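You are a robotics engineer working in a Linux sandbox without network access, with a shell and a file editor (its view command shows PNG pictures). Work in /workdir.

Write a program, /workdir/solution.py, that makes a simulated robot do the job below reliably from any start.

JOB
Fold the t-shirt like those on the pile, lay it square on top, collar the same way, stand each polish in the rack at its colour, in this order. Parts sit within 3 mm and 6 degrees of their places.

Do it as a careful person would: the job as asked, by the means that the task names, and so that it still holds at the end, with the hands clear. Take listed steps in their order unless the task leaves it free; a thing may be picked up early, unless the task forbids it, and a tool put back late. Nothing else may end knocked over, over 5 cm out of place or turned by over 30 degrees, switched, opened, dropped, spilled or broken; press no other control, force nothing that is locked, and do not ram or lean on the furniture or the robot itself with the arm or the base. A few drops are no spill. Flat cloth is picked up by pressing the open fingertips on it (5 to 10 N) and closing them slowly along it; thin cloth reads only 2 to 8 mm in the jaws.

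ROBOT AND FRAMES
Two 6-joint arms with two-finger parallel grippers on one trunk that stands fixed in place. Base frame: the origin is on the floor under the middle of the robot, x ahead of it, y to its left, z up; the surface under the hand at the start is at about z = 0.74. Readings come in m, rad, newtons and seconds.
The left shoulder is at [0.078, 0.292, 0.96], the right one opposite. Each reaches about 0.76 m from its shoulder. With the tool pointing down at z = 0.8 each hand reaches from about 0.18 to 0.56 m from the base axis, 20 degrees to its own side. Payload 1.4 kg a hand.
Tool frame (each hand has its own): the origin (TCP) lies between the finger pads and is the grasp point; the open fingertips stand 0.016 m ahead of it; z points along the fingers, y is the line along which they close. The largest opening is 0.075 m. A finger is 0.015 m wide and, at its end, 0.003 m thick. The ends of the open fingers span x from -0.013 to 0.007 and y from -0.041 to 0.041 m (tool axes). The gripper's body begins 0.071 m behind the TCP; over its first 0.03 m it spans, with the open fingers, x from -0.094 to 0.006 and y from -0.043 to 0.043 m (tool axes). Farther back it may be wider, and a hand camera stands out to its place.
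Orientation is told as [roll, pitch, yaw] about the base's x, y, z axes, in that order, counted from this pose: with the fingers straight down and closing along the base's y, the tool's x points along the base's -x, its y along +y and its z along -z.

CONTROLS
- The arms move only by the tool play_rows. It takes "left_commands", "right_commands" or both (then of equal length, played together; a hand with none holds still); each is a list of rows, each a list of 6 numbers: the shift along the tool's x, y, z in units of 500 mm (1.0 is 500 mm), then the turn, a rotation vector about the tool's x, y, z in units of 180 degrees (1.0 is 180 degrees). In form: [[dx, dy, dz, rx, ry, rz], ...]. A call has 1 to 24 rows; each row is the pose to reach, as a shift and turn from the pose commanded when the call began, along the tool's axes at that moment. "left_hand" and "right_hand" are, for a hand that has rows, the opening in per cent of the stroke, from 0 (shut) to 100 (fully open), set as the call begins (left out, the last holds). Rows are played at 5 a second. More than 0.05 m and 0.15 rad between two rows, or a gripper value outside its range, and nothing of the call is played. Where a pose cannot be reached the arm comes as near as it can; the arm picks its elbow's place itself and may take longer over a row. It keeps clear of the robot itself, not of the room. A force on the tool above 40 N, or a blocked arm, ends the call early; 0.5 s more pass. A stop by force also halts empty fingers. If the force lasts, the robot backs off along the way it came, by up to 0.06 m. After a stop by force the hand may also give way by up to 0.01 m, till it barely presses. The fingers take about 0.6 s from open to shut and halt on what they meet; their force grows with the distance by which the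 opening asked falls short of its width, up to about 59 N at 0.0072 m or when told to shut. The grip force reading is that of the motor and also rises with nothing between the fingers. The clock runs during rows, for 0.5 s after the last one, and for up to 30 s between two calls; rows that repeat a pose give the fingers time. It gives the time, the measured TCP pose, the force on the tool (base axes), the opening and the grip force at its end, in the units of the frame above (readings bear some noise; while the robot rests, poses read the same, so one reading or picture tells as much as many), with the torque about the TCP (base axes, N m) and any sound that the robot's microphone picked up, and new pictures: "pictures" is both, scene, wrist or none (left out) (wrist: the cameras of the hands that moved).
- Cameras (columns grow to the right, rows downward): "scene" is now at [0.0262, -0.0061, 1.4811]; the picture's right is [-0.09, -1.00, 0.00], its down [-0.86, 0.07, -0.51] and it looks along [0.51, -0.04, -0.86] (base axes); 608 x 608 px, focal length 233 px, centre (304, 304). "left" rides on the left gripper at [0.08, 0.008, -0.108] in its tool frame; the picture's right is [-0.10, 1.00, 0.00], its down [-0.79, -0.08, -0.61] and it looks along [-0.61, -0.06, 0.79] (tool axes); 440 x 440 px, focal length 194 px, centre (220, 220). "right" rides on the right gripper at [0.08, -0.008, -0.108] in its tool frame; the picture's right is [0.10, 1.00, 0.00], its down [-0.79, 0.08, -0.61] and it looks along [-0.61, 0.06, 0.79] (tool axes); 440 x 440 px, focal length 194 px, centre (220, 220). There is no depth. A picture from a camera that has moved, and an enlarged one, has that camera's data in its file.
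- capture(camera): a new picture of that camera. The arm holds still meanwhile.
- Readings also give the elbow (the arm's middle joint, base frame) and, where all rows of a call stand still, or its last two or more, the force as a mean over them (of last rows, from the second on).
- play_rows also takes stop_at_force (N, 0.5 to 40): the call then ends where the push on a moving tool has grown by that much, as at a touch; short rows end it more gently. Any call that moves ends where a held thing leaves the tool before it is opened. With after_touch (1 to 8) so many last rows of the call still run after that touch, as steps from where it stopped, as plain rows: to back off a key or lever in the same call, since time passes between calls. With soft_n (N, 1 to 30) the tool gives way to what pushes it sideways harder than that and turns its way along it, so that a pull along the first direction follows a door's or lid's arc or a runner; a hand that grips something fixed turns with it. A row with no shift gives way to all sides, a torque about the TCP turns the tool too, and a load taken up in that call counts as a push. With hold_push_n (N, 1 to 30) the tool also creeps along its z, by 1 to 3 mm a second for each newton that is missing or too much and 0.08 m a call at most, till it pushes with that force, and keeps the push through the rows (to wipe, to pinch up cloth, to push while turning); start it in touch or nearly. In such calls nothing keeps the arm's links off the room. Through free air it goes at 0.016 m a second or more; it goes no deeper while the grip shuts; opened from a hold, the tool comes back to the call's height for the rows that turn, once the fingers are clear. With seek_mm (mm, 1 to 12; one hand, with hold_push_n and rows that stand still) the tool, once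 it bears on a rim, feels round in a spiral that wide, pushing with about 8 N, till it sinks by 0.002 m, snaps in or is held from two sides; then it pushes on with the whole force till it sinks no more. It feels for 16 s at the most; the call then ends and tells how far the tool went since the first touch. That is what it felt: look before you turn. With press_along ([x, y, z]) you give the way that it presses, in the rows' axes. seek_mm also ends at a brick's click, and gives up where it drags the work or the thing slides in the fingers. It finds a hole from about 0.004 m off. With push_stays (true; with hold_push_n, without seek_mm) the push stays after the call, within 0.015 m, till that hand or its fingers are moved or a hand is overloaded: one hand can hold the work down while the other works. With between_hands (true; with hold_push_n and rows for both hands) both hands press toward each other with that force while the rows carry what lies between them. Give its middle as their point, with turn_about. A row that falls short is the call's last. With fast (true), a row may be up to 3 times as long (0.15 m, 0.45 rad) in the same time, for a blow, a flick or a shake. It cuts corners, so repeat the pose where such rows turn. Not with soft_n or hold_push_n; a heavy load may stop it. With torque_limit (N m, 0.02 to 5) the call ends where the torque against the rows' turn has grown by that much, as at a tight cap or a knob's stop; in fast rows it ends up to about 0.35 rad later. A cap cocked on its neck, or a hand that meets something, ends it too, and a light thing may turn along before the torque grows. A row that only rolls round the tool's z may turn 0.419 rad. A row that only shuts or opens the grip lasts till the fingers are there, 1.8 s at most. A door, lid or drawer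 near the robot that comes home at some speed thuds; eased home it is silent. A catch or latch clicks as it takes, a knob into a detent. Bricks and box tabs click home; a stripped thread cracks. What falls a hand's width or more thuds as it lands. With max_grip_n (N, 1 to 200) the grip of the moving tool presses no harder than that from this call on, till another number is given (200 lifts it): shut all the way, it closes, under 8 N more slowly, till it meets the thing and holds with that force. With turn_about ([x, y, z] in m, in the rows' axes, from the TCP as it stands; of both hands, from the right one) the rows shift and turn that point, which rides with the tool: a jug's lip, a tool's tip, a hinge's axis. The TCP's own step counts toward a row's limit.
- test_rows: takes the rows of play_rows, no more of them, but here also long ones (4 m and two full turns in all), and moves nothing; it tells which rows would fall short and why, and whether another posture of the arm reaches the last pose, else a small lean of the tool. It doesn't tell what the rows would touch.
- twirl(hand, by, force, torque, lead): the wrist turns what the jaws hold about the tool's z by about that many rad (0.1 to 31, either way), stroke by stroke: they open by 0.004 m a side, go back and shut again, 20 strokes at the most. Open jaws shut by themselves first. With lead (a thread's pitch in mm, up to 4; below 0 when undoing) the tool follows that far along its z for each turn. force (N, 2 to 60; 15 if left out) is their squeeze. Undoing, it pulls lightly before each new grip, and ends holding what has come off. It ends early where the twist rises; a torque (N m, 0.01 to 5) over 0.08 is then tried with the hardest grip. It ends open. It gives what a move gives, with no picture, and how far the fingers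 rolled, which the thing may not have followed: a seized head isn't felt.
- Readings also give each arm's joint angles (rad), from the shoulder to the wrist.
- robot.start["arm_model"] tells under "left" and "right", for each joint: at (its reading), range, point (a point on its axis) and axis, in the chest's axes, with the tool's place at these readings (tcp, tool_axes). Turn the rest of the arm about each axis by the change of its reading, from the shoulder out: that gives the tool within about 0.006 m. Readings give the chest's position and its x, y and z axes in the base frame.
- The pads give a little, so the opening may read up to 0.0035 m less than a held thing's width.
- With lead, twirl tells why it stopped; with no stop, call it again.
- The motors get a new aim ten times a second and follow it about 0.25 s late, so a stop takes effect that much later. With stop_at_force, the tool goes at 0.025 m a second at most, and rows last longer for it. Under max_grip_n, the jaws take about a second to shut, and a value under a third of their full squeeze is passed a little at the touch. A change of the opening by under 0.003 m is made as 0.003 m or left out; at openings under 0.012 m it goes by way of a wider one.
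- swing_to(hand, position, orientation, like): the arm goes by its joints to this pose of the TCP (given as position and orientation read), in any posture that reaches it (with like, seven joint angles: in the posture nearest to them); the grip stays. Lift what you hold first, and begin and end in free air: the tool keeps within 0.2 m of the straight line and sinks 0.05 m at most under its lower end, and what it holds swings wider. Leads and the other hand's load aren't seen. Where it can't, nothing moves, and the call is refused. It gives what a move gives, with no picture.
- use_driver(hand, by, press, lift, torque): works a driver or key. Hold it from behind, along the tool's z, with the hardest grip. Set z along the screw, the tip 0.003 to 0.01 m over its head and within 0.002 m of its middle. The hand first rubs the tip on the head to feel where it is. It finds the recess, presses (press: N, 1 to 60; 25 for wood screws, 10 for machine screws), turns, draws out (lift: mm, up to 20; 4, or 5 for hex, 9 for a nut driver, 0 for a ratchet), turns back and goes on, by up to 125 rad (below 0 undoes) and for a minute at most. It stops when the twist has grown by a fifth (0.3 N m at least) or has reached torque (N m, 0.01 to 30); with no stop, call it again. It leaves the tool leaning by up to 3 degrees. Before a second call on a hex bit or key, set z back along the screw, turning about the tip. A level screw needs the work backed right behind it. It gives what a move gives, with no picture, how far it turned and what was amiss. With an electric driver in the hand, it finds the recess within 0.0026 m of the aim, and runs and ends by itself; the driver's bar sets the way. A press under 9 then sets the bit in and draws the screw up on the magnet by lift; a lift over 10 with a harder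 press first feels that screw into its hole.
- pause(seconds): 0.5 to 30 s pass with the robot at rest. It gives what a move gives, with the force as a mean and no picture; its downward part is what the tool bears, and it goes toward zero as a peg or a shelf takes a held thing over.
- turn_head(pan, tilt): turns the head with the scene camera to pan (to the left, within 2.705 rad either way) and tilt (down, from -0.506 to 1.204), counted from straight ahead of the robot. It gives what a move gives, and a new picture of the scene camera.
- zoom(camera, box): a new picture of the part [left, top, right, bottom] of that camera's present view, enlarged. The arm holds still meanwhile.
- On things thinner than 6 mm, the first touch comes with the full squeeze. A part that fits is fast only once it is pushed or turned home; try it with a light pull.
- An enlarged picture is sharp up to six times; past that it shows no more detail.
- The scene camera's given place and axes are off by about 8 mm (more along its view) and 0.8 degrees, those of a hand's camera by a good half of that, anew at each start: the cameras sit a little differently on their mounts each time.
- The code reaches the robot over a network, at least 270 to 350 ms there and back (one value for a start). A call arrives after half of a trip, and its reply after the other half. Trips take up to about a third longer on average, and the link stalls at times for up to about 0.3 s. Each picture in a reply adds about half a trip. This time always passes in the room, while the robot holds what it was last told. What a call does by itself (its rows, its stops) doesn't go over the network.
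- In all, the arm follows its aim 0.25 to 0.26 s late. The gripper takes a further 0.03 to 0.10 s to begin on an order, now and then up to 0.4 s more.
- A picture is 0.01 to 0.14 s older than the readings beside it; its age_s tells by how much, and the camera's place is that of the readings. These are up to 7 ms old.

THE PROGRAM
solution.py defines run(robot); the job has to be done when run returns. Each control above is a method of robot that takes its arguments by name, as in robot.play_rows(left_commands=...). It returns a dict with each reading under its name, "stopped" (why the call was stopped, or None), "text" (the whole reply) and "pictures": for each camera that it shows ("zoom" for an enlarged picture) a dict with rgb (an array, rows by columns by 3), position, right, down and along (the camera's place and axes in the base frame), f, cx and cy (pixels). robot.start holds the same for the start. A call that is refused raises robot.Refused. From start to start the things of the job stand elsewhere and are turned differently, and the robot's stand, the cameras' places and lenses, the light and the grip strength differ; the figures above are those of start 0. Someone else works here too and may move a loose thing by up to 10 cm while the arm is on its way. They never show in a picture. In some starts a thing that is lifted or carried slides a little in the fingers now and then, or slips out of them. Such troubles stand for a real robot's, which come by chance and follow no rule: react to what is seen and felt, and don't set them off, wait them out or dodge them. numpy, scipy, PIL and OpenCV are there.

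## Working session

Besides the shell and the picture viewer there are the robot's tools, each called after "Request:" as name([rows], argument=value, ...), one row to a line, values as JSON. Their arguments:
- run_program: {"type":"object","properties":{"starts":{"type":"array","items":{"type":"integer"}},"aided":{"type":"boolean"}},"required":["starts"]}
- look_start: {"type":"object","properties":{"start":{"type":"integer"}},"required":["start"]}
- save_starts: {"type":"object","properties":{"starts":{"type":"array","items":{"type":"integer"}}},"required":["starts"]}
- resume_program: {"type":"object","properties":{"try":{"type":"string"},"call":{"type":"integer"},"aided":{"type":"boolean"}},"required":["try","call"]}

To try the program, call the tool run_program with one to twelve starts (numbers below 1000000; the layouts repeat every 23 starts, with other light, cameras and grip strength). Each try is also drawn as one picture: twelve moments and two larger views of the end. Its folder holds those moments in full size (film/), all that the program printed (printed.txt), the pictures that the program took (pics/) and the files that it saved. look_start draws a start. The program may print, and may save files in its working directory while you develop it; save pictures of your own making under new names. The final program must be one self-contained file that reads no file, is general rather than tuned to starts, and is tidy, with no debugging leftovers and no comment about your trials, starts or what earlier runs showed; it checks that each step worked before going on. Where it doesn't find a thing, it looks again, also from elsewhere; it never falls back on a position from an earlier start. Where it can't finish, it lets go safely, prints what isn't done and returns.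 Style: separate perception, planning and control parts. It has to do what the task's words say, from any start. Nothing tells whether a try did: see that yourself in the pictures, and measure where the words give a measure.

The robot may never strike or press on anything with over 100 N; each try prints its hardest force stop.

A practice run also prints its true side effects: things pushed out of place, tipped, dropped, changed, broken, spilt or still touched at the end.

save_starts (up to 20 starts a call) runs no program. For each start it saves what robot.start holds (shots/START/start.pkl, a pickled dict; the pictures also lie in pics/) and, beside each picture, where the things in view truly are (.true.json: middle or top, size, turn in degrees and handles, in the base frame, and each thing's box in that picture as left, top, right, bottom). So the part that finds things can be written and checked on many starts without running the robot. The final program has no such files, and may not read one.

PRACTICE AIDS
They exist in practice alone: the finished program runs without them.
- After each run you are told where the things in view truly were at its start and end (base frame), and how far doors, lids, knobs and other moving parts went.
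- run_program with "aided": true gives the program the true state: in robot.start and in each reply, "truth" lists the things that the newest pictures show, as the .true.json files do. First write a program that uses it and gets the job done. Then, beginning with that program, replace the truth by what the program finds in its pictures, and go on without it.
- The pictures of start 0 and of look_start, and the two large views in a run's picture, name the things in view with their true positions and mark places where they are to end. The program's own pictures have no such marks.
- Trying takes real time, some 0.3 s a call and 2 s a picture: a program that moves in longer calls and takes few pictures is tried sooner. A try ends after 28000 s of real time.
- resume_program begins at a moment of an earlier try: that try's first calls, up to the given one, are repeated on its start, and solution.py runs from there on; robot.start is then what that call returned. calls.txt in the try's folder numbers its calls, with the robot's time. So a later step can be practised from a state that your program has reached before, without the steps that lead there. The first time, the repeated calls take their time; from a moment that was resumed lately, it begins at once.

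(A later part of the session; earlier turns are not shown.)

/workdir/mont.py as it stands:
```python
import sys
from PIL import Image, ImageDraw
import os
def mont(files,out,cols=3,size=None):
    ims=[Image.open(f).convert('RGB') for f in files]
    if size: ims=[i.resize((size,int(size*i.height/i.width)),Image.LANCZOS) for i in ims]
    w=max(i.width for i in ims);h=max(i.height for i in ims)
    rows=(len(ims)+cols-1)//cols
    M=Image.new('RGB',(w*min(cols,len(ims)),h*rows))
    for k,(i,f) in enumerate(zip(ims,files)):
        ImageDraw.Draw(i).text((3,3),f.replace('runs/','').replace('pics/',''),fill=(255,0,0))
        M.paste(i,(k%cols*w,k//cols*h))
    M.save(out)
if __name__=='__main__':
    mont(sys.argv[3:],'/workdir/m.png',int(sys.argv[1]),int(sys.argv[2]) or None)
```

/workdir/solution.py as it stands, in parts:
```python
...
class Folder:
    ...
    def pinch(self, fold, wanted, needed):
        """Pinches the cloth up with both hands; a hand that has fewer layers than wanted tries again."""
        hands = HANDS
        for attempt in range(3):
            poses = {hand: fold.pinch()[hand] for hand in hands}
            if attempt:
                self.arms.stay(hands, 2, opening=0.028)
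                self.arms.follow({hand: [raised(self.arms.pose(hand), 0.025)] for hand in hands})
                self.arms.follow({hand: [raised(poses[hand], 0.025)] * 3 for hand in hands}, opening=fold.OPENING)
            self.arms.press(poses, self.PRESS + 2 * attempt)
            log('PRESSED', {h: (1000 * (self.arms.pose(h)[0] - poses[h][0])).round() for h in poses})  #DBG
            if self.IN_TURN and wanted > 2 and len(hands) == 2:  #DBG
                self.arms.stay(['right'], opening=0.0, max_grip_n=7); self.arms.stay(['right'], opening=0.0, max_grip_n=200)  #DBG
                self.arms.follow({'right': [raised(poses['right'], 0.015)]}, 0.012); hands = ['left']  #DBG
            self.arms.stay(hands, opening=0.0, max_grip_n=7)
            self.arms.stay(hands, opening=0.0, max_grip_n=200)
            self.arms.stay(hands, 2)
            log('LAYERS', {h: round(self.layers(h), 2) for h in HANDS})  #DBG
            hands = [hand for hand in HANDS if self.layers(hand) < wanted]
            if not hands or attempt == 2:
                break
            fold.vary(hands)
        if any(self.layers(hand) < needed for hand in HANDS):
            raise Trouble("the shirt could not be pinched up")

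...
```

Request:
run_program(starts=[0,9,14,11,8,17,5,4,1,7,10,21], aided=true)

```text
start 0: the program ran to its end; ended at 448 s after 195 calls; force stops 0; side effects: none; picture: runs/031_start0/film.png
truly, at the start (base frame, m): green t-shirt middle [0.524, -0.14, 0.742], its own corners (two of the hem, then the upper outer ends) [[0.264, 0.042, 0.742], [0.264, -0.322, 0.743], [0.651, -0.415, 0.743], [0.651, 0.134, 0.743]], the middle of its top edge [0.748, -0.14, 0.742], 100% lying open; party rack middle [0.665, 0.279, 0.75], turned -38.0 degrees; party polish middle [0.597, 0.154, 0.766], turned -81.0 degrees; party polish middle [0.514, 0.343, 0.766], turned 145.0 degrees; party polish middle [0.514, 0.15, 0.766], turned -52.0 degrees; party polish middle [0.415, 0.123, 0.766], turned -143.0 degrees; party polish middle [0.452, 0.228, 0.766], turned 179.0 degrees
truly, at the end (base frame, m): green t-shirt middle [0.477, -0.558, 0.795], its own corners (two of the hem, then the upper outer ends) [[0.569, -0.516, 0.786], [0.573, -0.581, 0.783], [0.482, -0.513, 0.782], [0.528, -0.571, 0.794]], the middle of its top edge [0.606, -0.563, 0.783], 28% lying open; party rack middle [0.665, 0.279, 0.75], turned -38.0 degrees; party polish middle [0.442, 0.425, 0.766], turned -49.0 degrees; party polish middle [0.514, 0.343, 0.766], turned 145.0 degrees; party polish middle [0.405, 0.326, 0.766], turned -30.0 degrees; party polish middle [0.343, 0.245, 0.766], turned -128.0 degrees; party polish middle [0.452, 0.228, 0.766], turned 179.0 degrees; folded green t-shirt middle [0.487, -0.567, 0.771], turned -87.0 degrees; folded green t-shirt middle [0.493, -0.567, 0.75], turned -88.0 degrees

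start 9: the program ran to its end; ended at 451 s after 191 calls; force stops 0; side effects: none; picture: runs/031_start9/film.png
truly, at the start (base frame, m): green t-shirt middle [0.524, -0.14, 0.742], its own corners (two of the hem, then the upper outer ends) [[0.264, 0.042, 0.742], [0.264, -0.322, 0.743], [0.651, -0.415, 0.743], [0.651, 0.134, 0.743]], the middle of its top edge [0.748, -0.14, 0.742], 100% lying open; party rack middle [0.65, 0.244, 0.75], turned -108.0 degrees; party polish middle [0.386, 0.123, 0.766], turned -107.0 degrees; party polish middle [0.456, 0.318, 0.766], turned 63.0 degrees; party polish middle [0.354, 0.316, 0.766], turned -3.0 degrees; party polish middle [0.526, 0.242, 0.766], turned 148.0 degrees; party polish middle [0.423, 0.267, 0.766], turned 16.0 degrees
truly, at the end (base frame, m): green t-shirt middle [0.524, -0.566, 0.795], its own corners (two of the hem, then the upper outer ends) [[0.637, -0.558, 0.784], [0.615, -0.641, 0.783], [0.544, -0.541, 0.782], [0.558, -0.598, 0.795]], the middle of its top edge [0.631, -0.616, 0.788], 27% lying open; party rack middle [0.65, 0.244, 0.75], turned -108.0 degrees; party polish middle [0.39, 0.408, 0.766], turned -61.0 degrees; party polish middle [0.456, 0.318, 0.766], turned 63.0 degrees; party polish middle [0.354, 0.316, 0.766], turned -3.0 degrees; party polish middle [0.526, 0.242, 0.766], turned 148.0 degrees; party polish middle [0.423, 0.267, 0.766], turned 16.0 degrees; folded green t-shirt middle [0.52, -0.582, 0.771], turned -108.0 degrees; folded green t-shirt middle [0.521, -0.58, 0.75], turned -110.0 degrees

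start 14: the program ran to its end; ended at 449 s after 191 calls; force stops 0; side effects: none; picture: runs/031_start14/film.png
truly, at the start (base frame, m): green t-shirt middle [0.524, -0.14, 0.742], its own corners (two of the hem, then the upper outer ends) [[0.264, 0.042, 0.742], [0.264, -0.322, 0.743], [0.651, -0.414, 0.743], [0.651, 0.134, 0.743]], the middle of its top edge [0.748, -0.14, 0.742], 100% lying open; party rack middle [0.691, 0.243, 0.75], turned 53.0 degrees; party polish middle [0.53, 0.161, 0.766], turned -1.0 degrees; party polish middle [0.564, 0.279, 0.766], turned 105.0 degrees; party polish middle [0.502, 0.3, 0.766], turned 22.0 degrees; party polish middle [0.465, 0.142, 0.766], turned -83.0 degrees; party polish middle [0.509, 0.206, 0.766], turned -61.0 degrees
truly, at the end (base frame, m): green t-shirt middle [0.499, -0.552, 0.797], its own corners (two of the hem, then the upper outer ends) [[0.578, -0.528, 0.79], [0.595, -0.614, 0.783], [0.508, -0.526, 0.782], [0.55, -0.593, 0.796]], the middle of its top edge [0.61, -0.583, 0.784], 26% lying open; party rack middle [0.691, 0.243, 0.75], turned 53.0 degrees; party polish middle [0.404, 0.345, 0.766], turned 33.0 degrees; party polish middle [0.564, 0.279, 0.766], turned 105.0 degrees; party polish middle [0.502, 0.3, 0.766], turned 22.0 degrees; party polish middle [0.404, 0.245, 0.766], turned -69.0 degrees; party polish middle [0.509, 0.206, 0.766], turned -61.0 degrees; folded green t-shirt middle [0.505, -0.56, 0.771], turned -101.0 degrees; folded green t-shirt middle [0.504, -0.567, 0.75], turned -103.0 degrees

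start 11: the program ran to its end; ended at 506 s after 210 calls; force stops 0; side effects: none; picture: runs/031_start11/film.png
truly, at the start (base frame, m): green t-shirt middle [0.474, -0.14, 0.742], its own corners (two of the hem, then the upper outer ends) [[0.214, 0.042, 0.742], [0.214, -0.322, 0.743], [0.601, -0.415, 0.743], [0.601, 0.134, 0.743]], the middle of its top edge [0.698, -0.14, 0.742], 100% lying open; party rack middle [0.578, 0.295, 0.75], turned -33.0 degrees; party polish middle [0.42, 0.113, 0.766], turned -82.0 degrees; party polish middle [0.444, 0.299, 0.766], turned -147.0 degrees; party polish middle [0.265, 0.218, 0.766], turned 102.0 degrees; party polish middle [0.353, 0.131, 0.766], turned -52.0 degrees; party polish middle [0.225, 0.142, 0.766], turned -95.0 degrees
truly, at the end (base frame, m): green t-shirt middle [0.477, -0.562, 0.795], its own corners (two of the hem, then the upper outer ends) [[0.554, -0.46, 0.783], [0.575, -0.52, 0.783], [0.458, -0.521, 0.782], [0.53, -0.57, 0.799]], the middle of its top edge [0.588, -0.512, 0.788], 27% lying open; party rack middle [0.578, 0.295, 0.75], turned -33.0 degrees; party polish middle [0.382, 0.247, 0.766], turned -65.0 degrees; party polish middle [0.444, 0.299, 0.766], turned -147.0 degrees; party polish middle [0.265, 0.218, 0.766], turned 102.0 degrees; party polish middle [0.353, 0.404, 0.766], turned -2.0 degrees; party polish middle [0.32, 0.303, 0.766], turned -10.0 degrees; folded green t-shirt middle [0.488, -0.567, 0.771], turned -57.0 degrees; folded green t-shirt middle [0.491, -0.568, 0.75], turned -58.0 degrees

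start 8: the program ran to its end; ended at 455 s after 203 calls; force stops 0; side effects: none; picture: runs/031_start8/film.png
truly, at the start (base frame, m): green t-shirt middle [0.524, -0.19, 0.742], its own corners (two of the hem, then the upper outer ends) [[0.264, -0.008, 0.742], [0.264, -0.372, 0.743], [0.651, -0.465, 0.743], [0.651, 0.084, 0.743]], the middle of its top edge [0.748, -0.19, 0.742], 100% lying open; party rack middle [0.63, 0.266, 0.75], turned 125.0 degrees; party polish middle [0.51, 0.017, 0.766], turned -118.0 degrees; party polish middle [0.456, 0.251, 0.766], turned -107.0 degrees; party polish middle [0.364, 0.285, 0.766], turned 77.0 degrees; party polish middle [0.504, 0.138, 0.766], turned -107.0 degrees; party polish middle [0.33, 0.126, 0.766], turned 34.0 degrees
truly, at the end (base frame, m): green t-shirt middle [0.435, -0.608, 0.794], its own corners (two of the hem, then the upper outer ends) [[0.539, -0.571, 0.783], [0.541, -0.648, 0.783], [0.457, -0.568, 0.782], [0.46, -0.643, 0.791]], the middle of its top edge [0.56, -0.616, 0.782], 28% lying open; party rack middle [0.63, 0.266, 0.75], turned 125.0 degrees; party polish middle [0.439, 0.324, 0.766], turned -81.0 degrees; party polish middle [0.456, 0.251, 0.766], turned -107.0 degrees; party polish middle [0.364, 0.285, 0.766], turned 77.0 degrees; party polish middle [0.42, 0.402, 0.766], turned -70.0 degrees; party polish middle [0.32, 0.372, 0.766], turned 83.0 degrees; folded green t-shirt middle [0.442, -0.617, 0.771], turned -91.0 degrees; folded green t-shirt middle [0.444, -0.619, 0.75], turned -91.0 degrees

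start 17: the program ran to its end; ended at 421 s after 174 calls; force stops 0; side effects: none; picture: runs/031_start17/film.png
truly, at the start (base frame, m): green t-shirt middle [0.524, -0.14, 0.742], its own corners (two of the hem, then the upper outer ends) [[0.264, 0.042, 0.742], [0.264, -0.322, 0.743], [0.651, -0.415, 0.743], [0.651, 0.134, 0.743]], the middle of its top edge [0.748, -0.14, 0.742], 100% lying open; party rack middle [0.685, 0.256, 0.75], turned -33.0 degrees; party polish middle [0.505, 0.189, 0.766], turned -81.0 degrees; party polish middle [0.549, 0.368, 0.766], turned 97.0 degrees; party polish middle [0.469, 0.283, 0.766], turned 82.0 degrees; party polish middle [0.448, 0.129, 0.766], turned 153.0 degrees; party polish middle [0.482, 0.07, 0.766], turned -108.0 degrees
truly, at the end (base frame, m): green t-shirt middle [0.481, -0.562, 0.796], its own corners (two of the hem, then the upper outer ends) [[0.588, -0.522, 0.783], [0.6, -0.614, 0.783], [0.513, -0.526, 0.782], [0.511, -0.586, 0.787]], the middle of its top edge [0.6, -0.568, 0.789], 27% lying open; party rack middle [0.685, 0.256, 0.75], turned -33.0 degrees; party polish middle [0.505, 0.189, 0.766], turned -81.0 degrees; party polish middle [0.549, 0.368, 0.766], turned 97.0 degrees; party polish middle [0.469, 0.283, 0.766], turned 82.0 degrees; party polish middle [0.363, 0.245, 0.766], turned 167.0 degrees; party polish middle [0.384, 0.34, 0.766], turned -72.0 degrees; folded green t-shirt middle [0.483, -0.57, 0.771], turned -90.0 degrees; folded green t-shirt middle [0.484, -0.571, 0.75], turned -91.0 degrees

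start 5: the program ran to its end; ended at 432 s after 184 calls; force stops 0; side effects: none; picture: runs/031_start5/film.png
truly, at the start (base frame, m): green t-shirt middle [0.474, -0.14, 0.742], its own corners (two of the hem, then the upper outer ends) [[0.214, 0.042, 0.742], [0.214, -0.322, 0.743], [0.601, -0.415, 0.743], [0.601, 0.134, 0.743]], the middle of its top edge [0.698, -0.14, 0.742], 100% lying open; party rack middle [0.706, 0.308, 0.75], turned 113.0 degrees; party polish middle [0.354, 0.146, 0.766], turned -64.0 degrees; party polish middle [0.568, 0.283, 0.766], turned 169.0 degrees; party polish middle [0.23, 0.141, 0.766], turned 128.0 degrees; party polish middle [0.492, 0.351, 0.766], turned 132.0 degrees; party polish middle [0.48, 0.203, 0.766], turned 23.0 degrees
truly, at the end (base frame, m): green t-shirt middle [0.455, -0.577, 0.797], its own corners (two of the hem, then the upper outer ends) [[0.558, -0.605, 0.784], [0.535, -0.621, 0.783], [0.501, -0.555, 0.782], [0.46, -0.631, 0.8]], the middle of its top edge [0.553, -0.652, 0.778], 26% lying open; party rack middle [0.706, 0.308, 0.75], turned 113.0 degrees; party polish middle [0.407, 0.273, 0.766], turned -39.0 degrees; party polish middle [0.568, 0.283, 0.766], turned 169.0 degrees; party polish middle [0.309, 0.245, 0.766], turned -170.0 degrees; party polish middle [0.492, 0.351, 0.766], turned 132.0 degrees; party polish middle [0.48, 0.203, 0.766], turned 23.0 degrees; folded green t-shirt middle [0.453, -0.575, 0.771], turned -119.0 degrees; folded green t-shirt middle [0.452, -0.571, 0.75], turned -122.0 degrees

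start 4: the program ran to its end; ended at 422 s after 187 calls; force stops 0; side effects: none; picture: runs/031_start4/film.png
truly, at the start (base frame, m): green t-shirt middle [0.474, -0.19, 0.742], its own corners (two of the hem, then the upper outer ends) [[0.214, -0.008, 0.742], [0.214, -0.372, 0.743], [0.601, -0.465, 0.743], [0.601, 0.084, 0.743]], the middle of its top edge [0.698, -0.19, 0.742], 100% lying open; party rack middle [0.582, 0.183, 0.75], turned -103.0 degrees; party polish middle [0.456, 0.105, 0.766], turned 20.0 degrees; party polish middle [0.439, 0.251, 0.766], turned 99.0 degrees; party polish middle [0.379, 0.299, 0.766], turned -127.0 degrees; party polish middle [0.391, 0.199, 0.766], turned 173.0 degrees; party polish middle [0.296, 0.147, 0.766], turned 142.0 degrees
truly, at the end (base frame, m): green t-shirt middle [0.434, -0.605, 0.793], its own corners (two of the hem, then the upper outer ends) [[0.548, -0.592, 0.783], [0.532, -0.671, 0.783], [0.479, -0.575, 0.783], [0.462, -0.619, 0.797]], the middle of its top edge [0.547, -0.651, 0.789], 29% lying open; party rack middle [0.582, 0.183, 0.75], turned -103.0 degrees; party polish middle [0.431, 0.382, 0.766], turned 59.0 degrees; party polish middle [0.439, 0.251, 0.766], turned 99.0 degrees; party polish middle [0.379, 0.299, 0.766], turned -127.0 degrees; party polish middle [0.391, 0.199, 0.766], turned 173.0 degrees; party polish middle [0.311, 0.371, 0.766], turned -147.0 degrees; folded green t-shirt middle [0.439, -0.618, 0.771], turned -106.0 degrees; folded green t-shirt middle [0.441, -0.621, 0.75], turned -107.0 degrees

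start 1: the program ran to its end; ended at 383 s after 163 calls; force stops 0; side effects: none; picture: runs/031_start1/film.png
truly, at the start (base frame, m): green t-shirt middle [0.474, -0.14, 0.742], its own corners (two of the hem, then the upper outer ends) [[0.214, 0.042, 0.742], [0.214, -0.322, 0.743], [0.601, -0.415, 0.743], [0.601, 0.134, 0.743]], the middle of its top edge [0.698, -0.14, 0.742], 100% lying open; party rack middle [0.635, 0.263, 0.75], turned -119.0 degrees; party polish middle [0.43, 0.134, 0.766], turned -119.0 degrees; party polish middle [0.46, 0.405, 0.766], turned -133.0 degrees; party polish middle [0.395, 0.313, 0.766], turned 53.0 degrees; party polish middle [0.4, 0.182, 0.766], turned -104.0 degrees; party polish middle [0.423, 0.23, 0.766], turned 84.0 degrees
truly, at the end (base frame, m): green t-shirt middle [0.416, -0.559, 0.794], its own corners (two of the hem, then the upper outer ends) [[0.533, -0.566, 0.783], [0.499, -0.636, 0.783], [0.43, -0.529, 0.782], [0.447, -0.599, 0.798]], the middle of its top edge [0.527, -0.606, 0.787], 29% lying open; party rack middle [0.635, 0.263, 0.75], turned -119.0 degrees; party polish middle [0.321, 0.244, 0.766], turned -107.0 degrees; party polish middle [0.46, 0.405, 0.766], turned -133.0 degrees; party polish middle [0.395, 0.313, 0.766], turned 53.0 degrees; party polish middle [0.4, 0.182, 0.766], turned -104.0 degrees; party polish middle [0.423, 0.23, 0.766], turned 84.0 degrees; folded green t-shirt middle [0.424, -0.569, 0.771], turned -106.0 degrees; folded green t-shirt middle [0.427, -0.572, 0.75], turned -106.0 degrees

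start 7: the program ran to its end; ended at 404 s after 180 calls; force stops 0; side effects: none; picture: runs/031_start7/film.png
truly, at the start (base frame, m): green t-shirt middle [0.474, -0.14, 0.742], its own corners (two of the hem, then the upper outer ends) [[0.214, 0.042, 0.742], [0.214, -0.322, 0.743], [0.601, -0.415, 0.743], [0.601, 0.134, 0.743]], the middle of its top edge [0.698, -0.14, 0.742], 100% lying open; party rack middle [0.586, 0.323, 0.75], turned -94.0 degrees; party polish middle [0.423, 0.164, 0.766], turned -18.0 degrees; party polish middle [0.482, 0.243, 0.766], turned -123.0 degrees; party polish middle [0.269, 0.148, 0.766], turned 21.0 degrees; party polish middle [0.353, 0.166, 0.766], turned -58.0 degrees; party polish middle [0.32, 0.108, 0.766], turned -174.0 degrees
truly, at the end (base frame, m): green t-shirt middle [0.394, -0.545, 0.796], its own corners (two of the hem, then the upper outer ends) [[0.486, -0.473, 0.783], [0.503, -0.552, 0.783], [0.39, -0.497, 0.782], [0.434, -0.568, 0.804]], the middle of its top edge [0.511, -0.519, 0.786], 26% lying open; party rack middle [0.586, 0.323, 0.75], turned -94.0 degrees; party polish middle [0.386, 0.245, 0.766], turned -6.0 degrees; party polish middle [0.482, 0.243, 0.766], turned -123.0 degrees; party polish middle [0.303, 0.258, 0.766], turned 66.0 degrees; party polish middle [0.366, 0.427, 0.766], turned -10.0 degrees; party polish middle [0.325, 0.351, 0.766], turned -126.0 degrees; folded green t-shirt middle [0.407, -0.557, 0.771], turned -69.0 degrees; folded green t-shirt middle [0.411, -0.556, 0.75], turned -72.0 degrees

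start 10: the program ran to its end; ended at 370 s after 155 calls; force stops 0; side effects: none; picture: runs/031_start10/film.png
truly, at the start (base frame, m): green t-shirt middle [0.524, -0.09, 0.742], its own corners (two of the hem, then the upper outer ends) [[0.264, 0.092, 0.742], [0.264, -0.272, 0.743], [0.651, -0.365, 0.743], [0.651, 0.184, 0.743]], the middle of its top edge [0.748, -0.09, 0.742], 100% lying open; party rack middle [0.652, 0.314, 0.75], turned -72.0 degrees; party polish middle [0.467, 0.113, 0.766], turned -75.0 degrees; party polish middle [0.435, 0.194, 0.766], turned 32.0 degrees; party polish middle [0.282, 0.239, 0.766], turned -25.0 degrees; party polish middle [0.524, 0.233, 0.766], turned -41.0 degrees; party polish middle [0.339, 0.287, 0.766], turned 15.0 degrees
truly, at the end (base frame, m): green t-shirt middle [0.439, -0.481, 0.796], its own corners (two of the hem, then the upper outer ends) [[0.533, -0.44, 0.783], [0.534, -0.485, 0.783], [0.437, -0.425, 0.782], [0.487, -0.502, 0.802]], the middle of its top edge [0.566, -0.485, 0.782], 27% lying open; party rack middle [0.652, 0.314, 0.75], turned -72.0 degrees; party polish middle [0.406, 0.38, 0.766], turned -38.0 degrees; party polish middle [0.435, 0.194, 0.766], turned 32.0 degrees; party polish middle [0.282, 0.239, 0.766], turned -25.0 degrees; party polish middle [0.524, 0.233, 0.766], turned -41.0 degrees; party polish middle [0.339, 0.287, 0.766], turned 15.0 degrees; folded green t-shirt middle [0.447, -0.484, 0.771], turned -85.0 degrees; folded green t-shirt middle [0.451, -0.484, 0.75], turned -87.0 degrees

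start 21: the program ran to its end; ended at 401 s after 171 calls; force stops 0; side effects: none; picture: runs/031_start21/film.png
truly, at the start (base frame, m): green t-shirt middle [0.474, -0.14, 0.742], its own corners (two of the hem, then the upper outer ends) [[0.214, 0.042, 0.742], [0.214, -0.322, 0.743], [0.601, -0.414, 0.743], [0.601, 0.134, 0.743]], the middle of its top edge [0.698, -0.14, 0.742], 100% lying open; party rack middle [0.672, 0.248, 0.75], turned -43.0 degrees; party polish middle [0.379, 0.144, 0.766], turned -12.0 degrees; party polish middle [0.506, 0.242, 0.766], turned -39.0 degrees; party polish middle [0.481, 0.439, 0.766], turned -82.0 degrees; party polish middle [0.308, 0.111, 0.766], turned -116.0 degrees; party polish middle [0.492, 0.308, 0.766], turned 20.0 degrees; folded green t-shirt middle [0.352, -0.504, 0.771], turned -91.0 degrees; folded green t-shirt middle [0.349, -0.502, 0.75], turned -94.0 degrees
truly, at the end (base frame, m): green t-shirt middle [0.362, -0.499, 0.794], its own corners (two of the hem, then the upper outer ends) [[0.472, -0.48, 0.783], [0.464, -0.548, 0.783], [0.395, -0.452, 0.782], [0.381, -0.527, 0.794]], the middle of its top edge [0.48, -0.513, 0.786], 27% lying open; party rack middle [0.672, 0.248, 0.75], turned -43.0 degrees; party polish middle [0.395, 0.307, 0.766], turned 16.0 degrees; party polish middle [0.506, 0.242, 0.766], turned -39.0 degrees; party polish middle [0.481, 0.439, 0.766], turned -82.0 degrees; party polish middle [0.314, 0.241, 0.766], turned -101.0 degrees; party polish middle [0.492, 0.308, 0.766], turned 20.0 degrees; folded green t-shirt middle [0.36, -0.507, 0.771], turned -91.0 degrees; folded green t-shirt middle [0.365, -0.508, 0.75], turned -92.0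 degrees
```

```bash
cd /workdir && cp solution.py sol031.py && python3 mont.py 4 400 runs/031_start{0,9,14,11,8,17,5,4,1,7,10,21}/c_laid.png && for s in 0 9 14 11 8 17 5 4 1 7 10 21; do L=runs/031_start$s/log.txt; echo "== $s $(grep '^V' $L) | $(grep -E '^LAYERS' $L | sed "s/LAYERS//; s/'left': //; s/'right': //" | tr '\n' ' ')"; grep "rel {" $L | sed -n '1p;$p' | sed "s/   rel //; s/'//g; s/, /,/g"; done
```

```text
== 0 V 0 {} 6 False False |  {1.78, 2.11}  {3.37, 3.96} 
{c: [-7,9,14],corners: [[-110,97,31],[-101,-79,34],[112,-95,9],[112,118,12]],neck: [122,-1,-2],top: 51,open: 0.28}
{c: [-10,10,13],corners: [[-114,-69,30],[-105,106,17],[108,117,6],[110,-95,10]],neck: [119,-2,1],top: 51,open: 0.28}
== 9 V 1 {'OVERSHOOT': 0.01, 'BULGE': 0.02, 'LEAN': 35} 9 False True |  {1.89, 1.76}  {3.61, 3.66} 
{c: [-2,20,14],corners: [[-110,115,28],[-101,-72,36],[111,119,14],[123,-70,0]],neck: [115,10,7],top: 53,open: 0.26}
{c: [-1,16,13],corners: [[-108,118,18],[-103,-74,36],[103,123,9],[122,-78,0]],neck: [116,2,6],top: 53,open: 0.27}
== 14 V 2 {'END': (0.085, 0.014), 'LEAN': 45, 'RAMP': 0.18} 7 True True |  {1.7, 2.15}  {2.14, 3.87}  {3.84, 3.87} 
{c: [-8,8,15],corners: [[-123,-77,19],[-107,104,13],[96,115,12],[99,-98,9]],neck: [107,2,2],top: 45,open: 0.26}
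{c: [-7,7,15],corners: [[-124,-76,18],[-107,105,5],[97,-101,9],[99,110,6]],neck: [107,-3,2],top: 44,open: 0.26}
== 11 V 3 {'TAUT': 0.007, 'RAMP': 0.185, 'OVERSHOOT': -0.008} 6 False False |  {1.81, 2.13}  {4.47, 4.49} 
{c: [-1,12,13],corners: [[-109,-67,30],[-106,106,27],[111,112,14],[113,-88,6]],neck: [121,-5,5],top: 48,open: 0.27}
{c: [-7,10,13],corners: [[-116,-67,30],[-102,115,23],[105,-92,5],[107,108,11]],neck: [114,-8,6],top: 48,open: 0.27}
== 8 V 4 {} 9 False True |  {1.98, 1.74}  {4.11, 4.23} 
{c: [-3,11,13],corners: [[-105,113,22],[-97,-85,29],[107,116,15],[117,-95,12]],neck: [120,8,-2],top: 47,open: 0.28}
{c: [-7,9,12],corners: [[-110,116,12],[-104,-85,30],[105,116,8],[111,-100,11]],neck: [118,3,0],top: 47,open: 0.28}
== 17 V 5 {'OVERSHOOT': 0.01, 'BULGE': 0.02, 'LEAN': 35} 7 True False |  {1.99, 2.16}  {3.54, 4.1} 
{c: [0,11,15],corners: [[-118,104,29],[-95,-69,36],[107,109,29],[114,-99,8]],neck: [119,10,7],top: 56,open: 0.27}
{c: [-2,8,14],corners: [[-116,102,32],[-100,-71,36],[108,101,24],[109,-106,8]],neck: [117,2,7],top: 55,open: 0.27}
== 5 V 6 {'END': (0.085, 0.014), 'LEAN': 45, 'RAMP': 0.18} 6 False False |  {1.98, 1.97}  {3.7, 3.25} 
{c: [2,6,15],corners: [[-98,100,16],[-89,-81,28],[116,103,10],[127,-83,8]],neck: [124,-8,-4],top: 53,open: 0.26}
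{c: [3,-1,15],corners: [[-96,94,15],[-91,-87,27],[121,92,9],[124,-95,7]],neck: [125,-19,-4],top: 53,open: 0.26}
== 4 V 7 {'TAUT': 0.007, 'RAMP': 0.185, 'OVERSHOOT': -0.008} 9 False True |  {1.93, 1.99}  {3.59, 3.97} 
{c: [-1,11,12],corners: [[-115,-79,32],[-112,111,27],[105,118,13],[111,-101,13]],neck: [120,2,6],top: 41,open: 0.29}
{c: [-8,11,11],corners: [[-124,-75,32],[-116,119,16],[101,-104,14],[101,119,10]],neck: [113,-2,7],top: 41,open: 0.29}
== 1 V 8 {} 7 True True |  {1.97, 1.96}  {3.83, 4.21} 
{c: [-4,8,12],corners: [[-110,-74,0],[-108,110,21],[114,112,3],[122,-88,6]],neck: [116,0,3],top: 51,open: 0.29}
{c: [-10,7,12],corners: [[-113,-79,24],[-111,117,9],[110,-95,9],[115,102,5]],neck: [109,-7,5],top: 50,open: 0.29}
== 7 V 9 {'OVERSHOOT': 0.01, 'BULGE': 0.02, 'LEAN': 35} 6 False False |  {1.97, 2.1}  {4.53, 3.83} 
{c: [-1,15,15],corners: [[-119,-50,36],[-110,103,35],[104,-83,11],[112,114,22]],neck: [116,1,4],top: 44,open: 0.26}
{c: [-8,16,14],corners: [[-127,-47,35],[-113,110,22],[96,-86,11],[107,110,17]],neck: [111,-2,4],top: 43,open: 0.26}
== 10 V 10 {'END': (0.085, 0.014), 'LEAN': 45, 'RAMP': 0.18} 9 False False |  {1.75, 2.03}  {3.0, 4.38} 
{c: [-6,5,14],corners: [[-113,89,30],[-98,-86,8],[109,107,8],[115,-90,8]],neck: [120,-4,-1],top: 51,open: 0.27}
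{c: [-8,4,14],corners: [[-108,93,15],[-103,-84,8],[110,-96,8],[111,102,5]],neck: [118,-11,0],top: 51,open: 0.27}
== 21 V 11 {'TAUT': 0.007, 'RAMP': 0.185, 'OVERSHOOT': -0.008} 7 True False |  {2.02, 2.06}  {3.29, 3.06} 
{c: [9,8,12],corners: [[-101,108,15],[-96,-71,12],[124,-99,19],[128,97,8]],neck: [128,3,3],top: 39,open: 0.27}
{c: [2,8,12],corners: [[-111,-61,19],[-105,112,12],[105,-105,6],[125,92,9]],neck: [120,-4,4],top: 38,open: 0.27}
```

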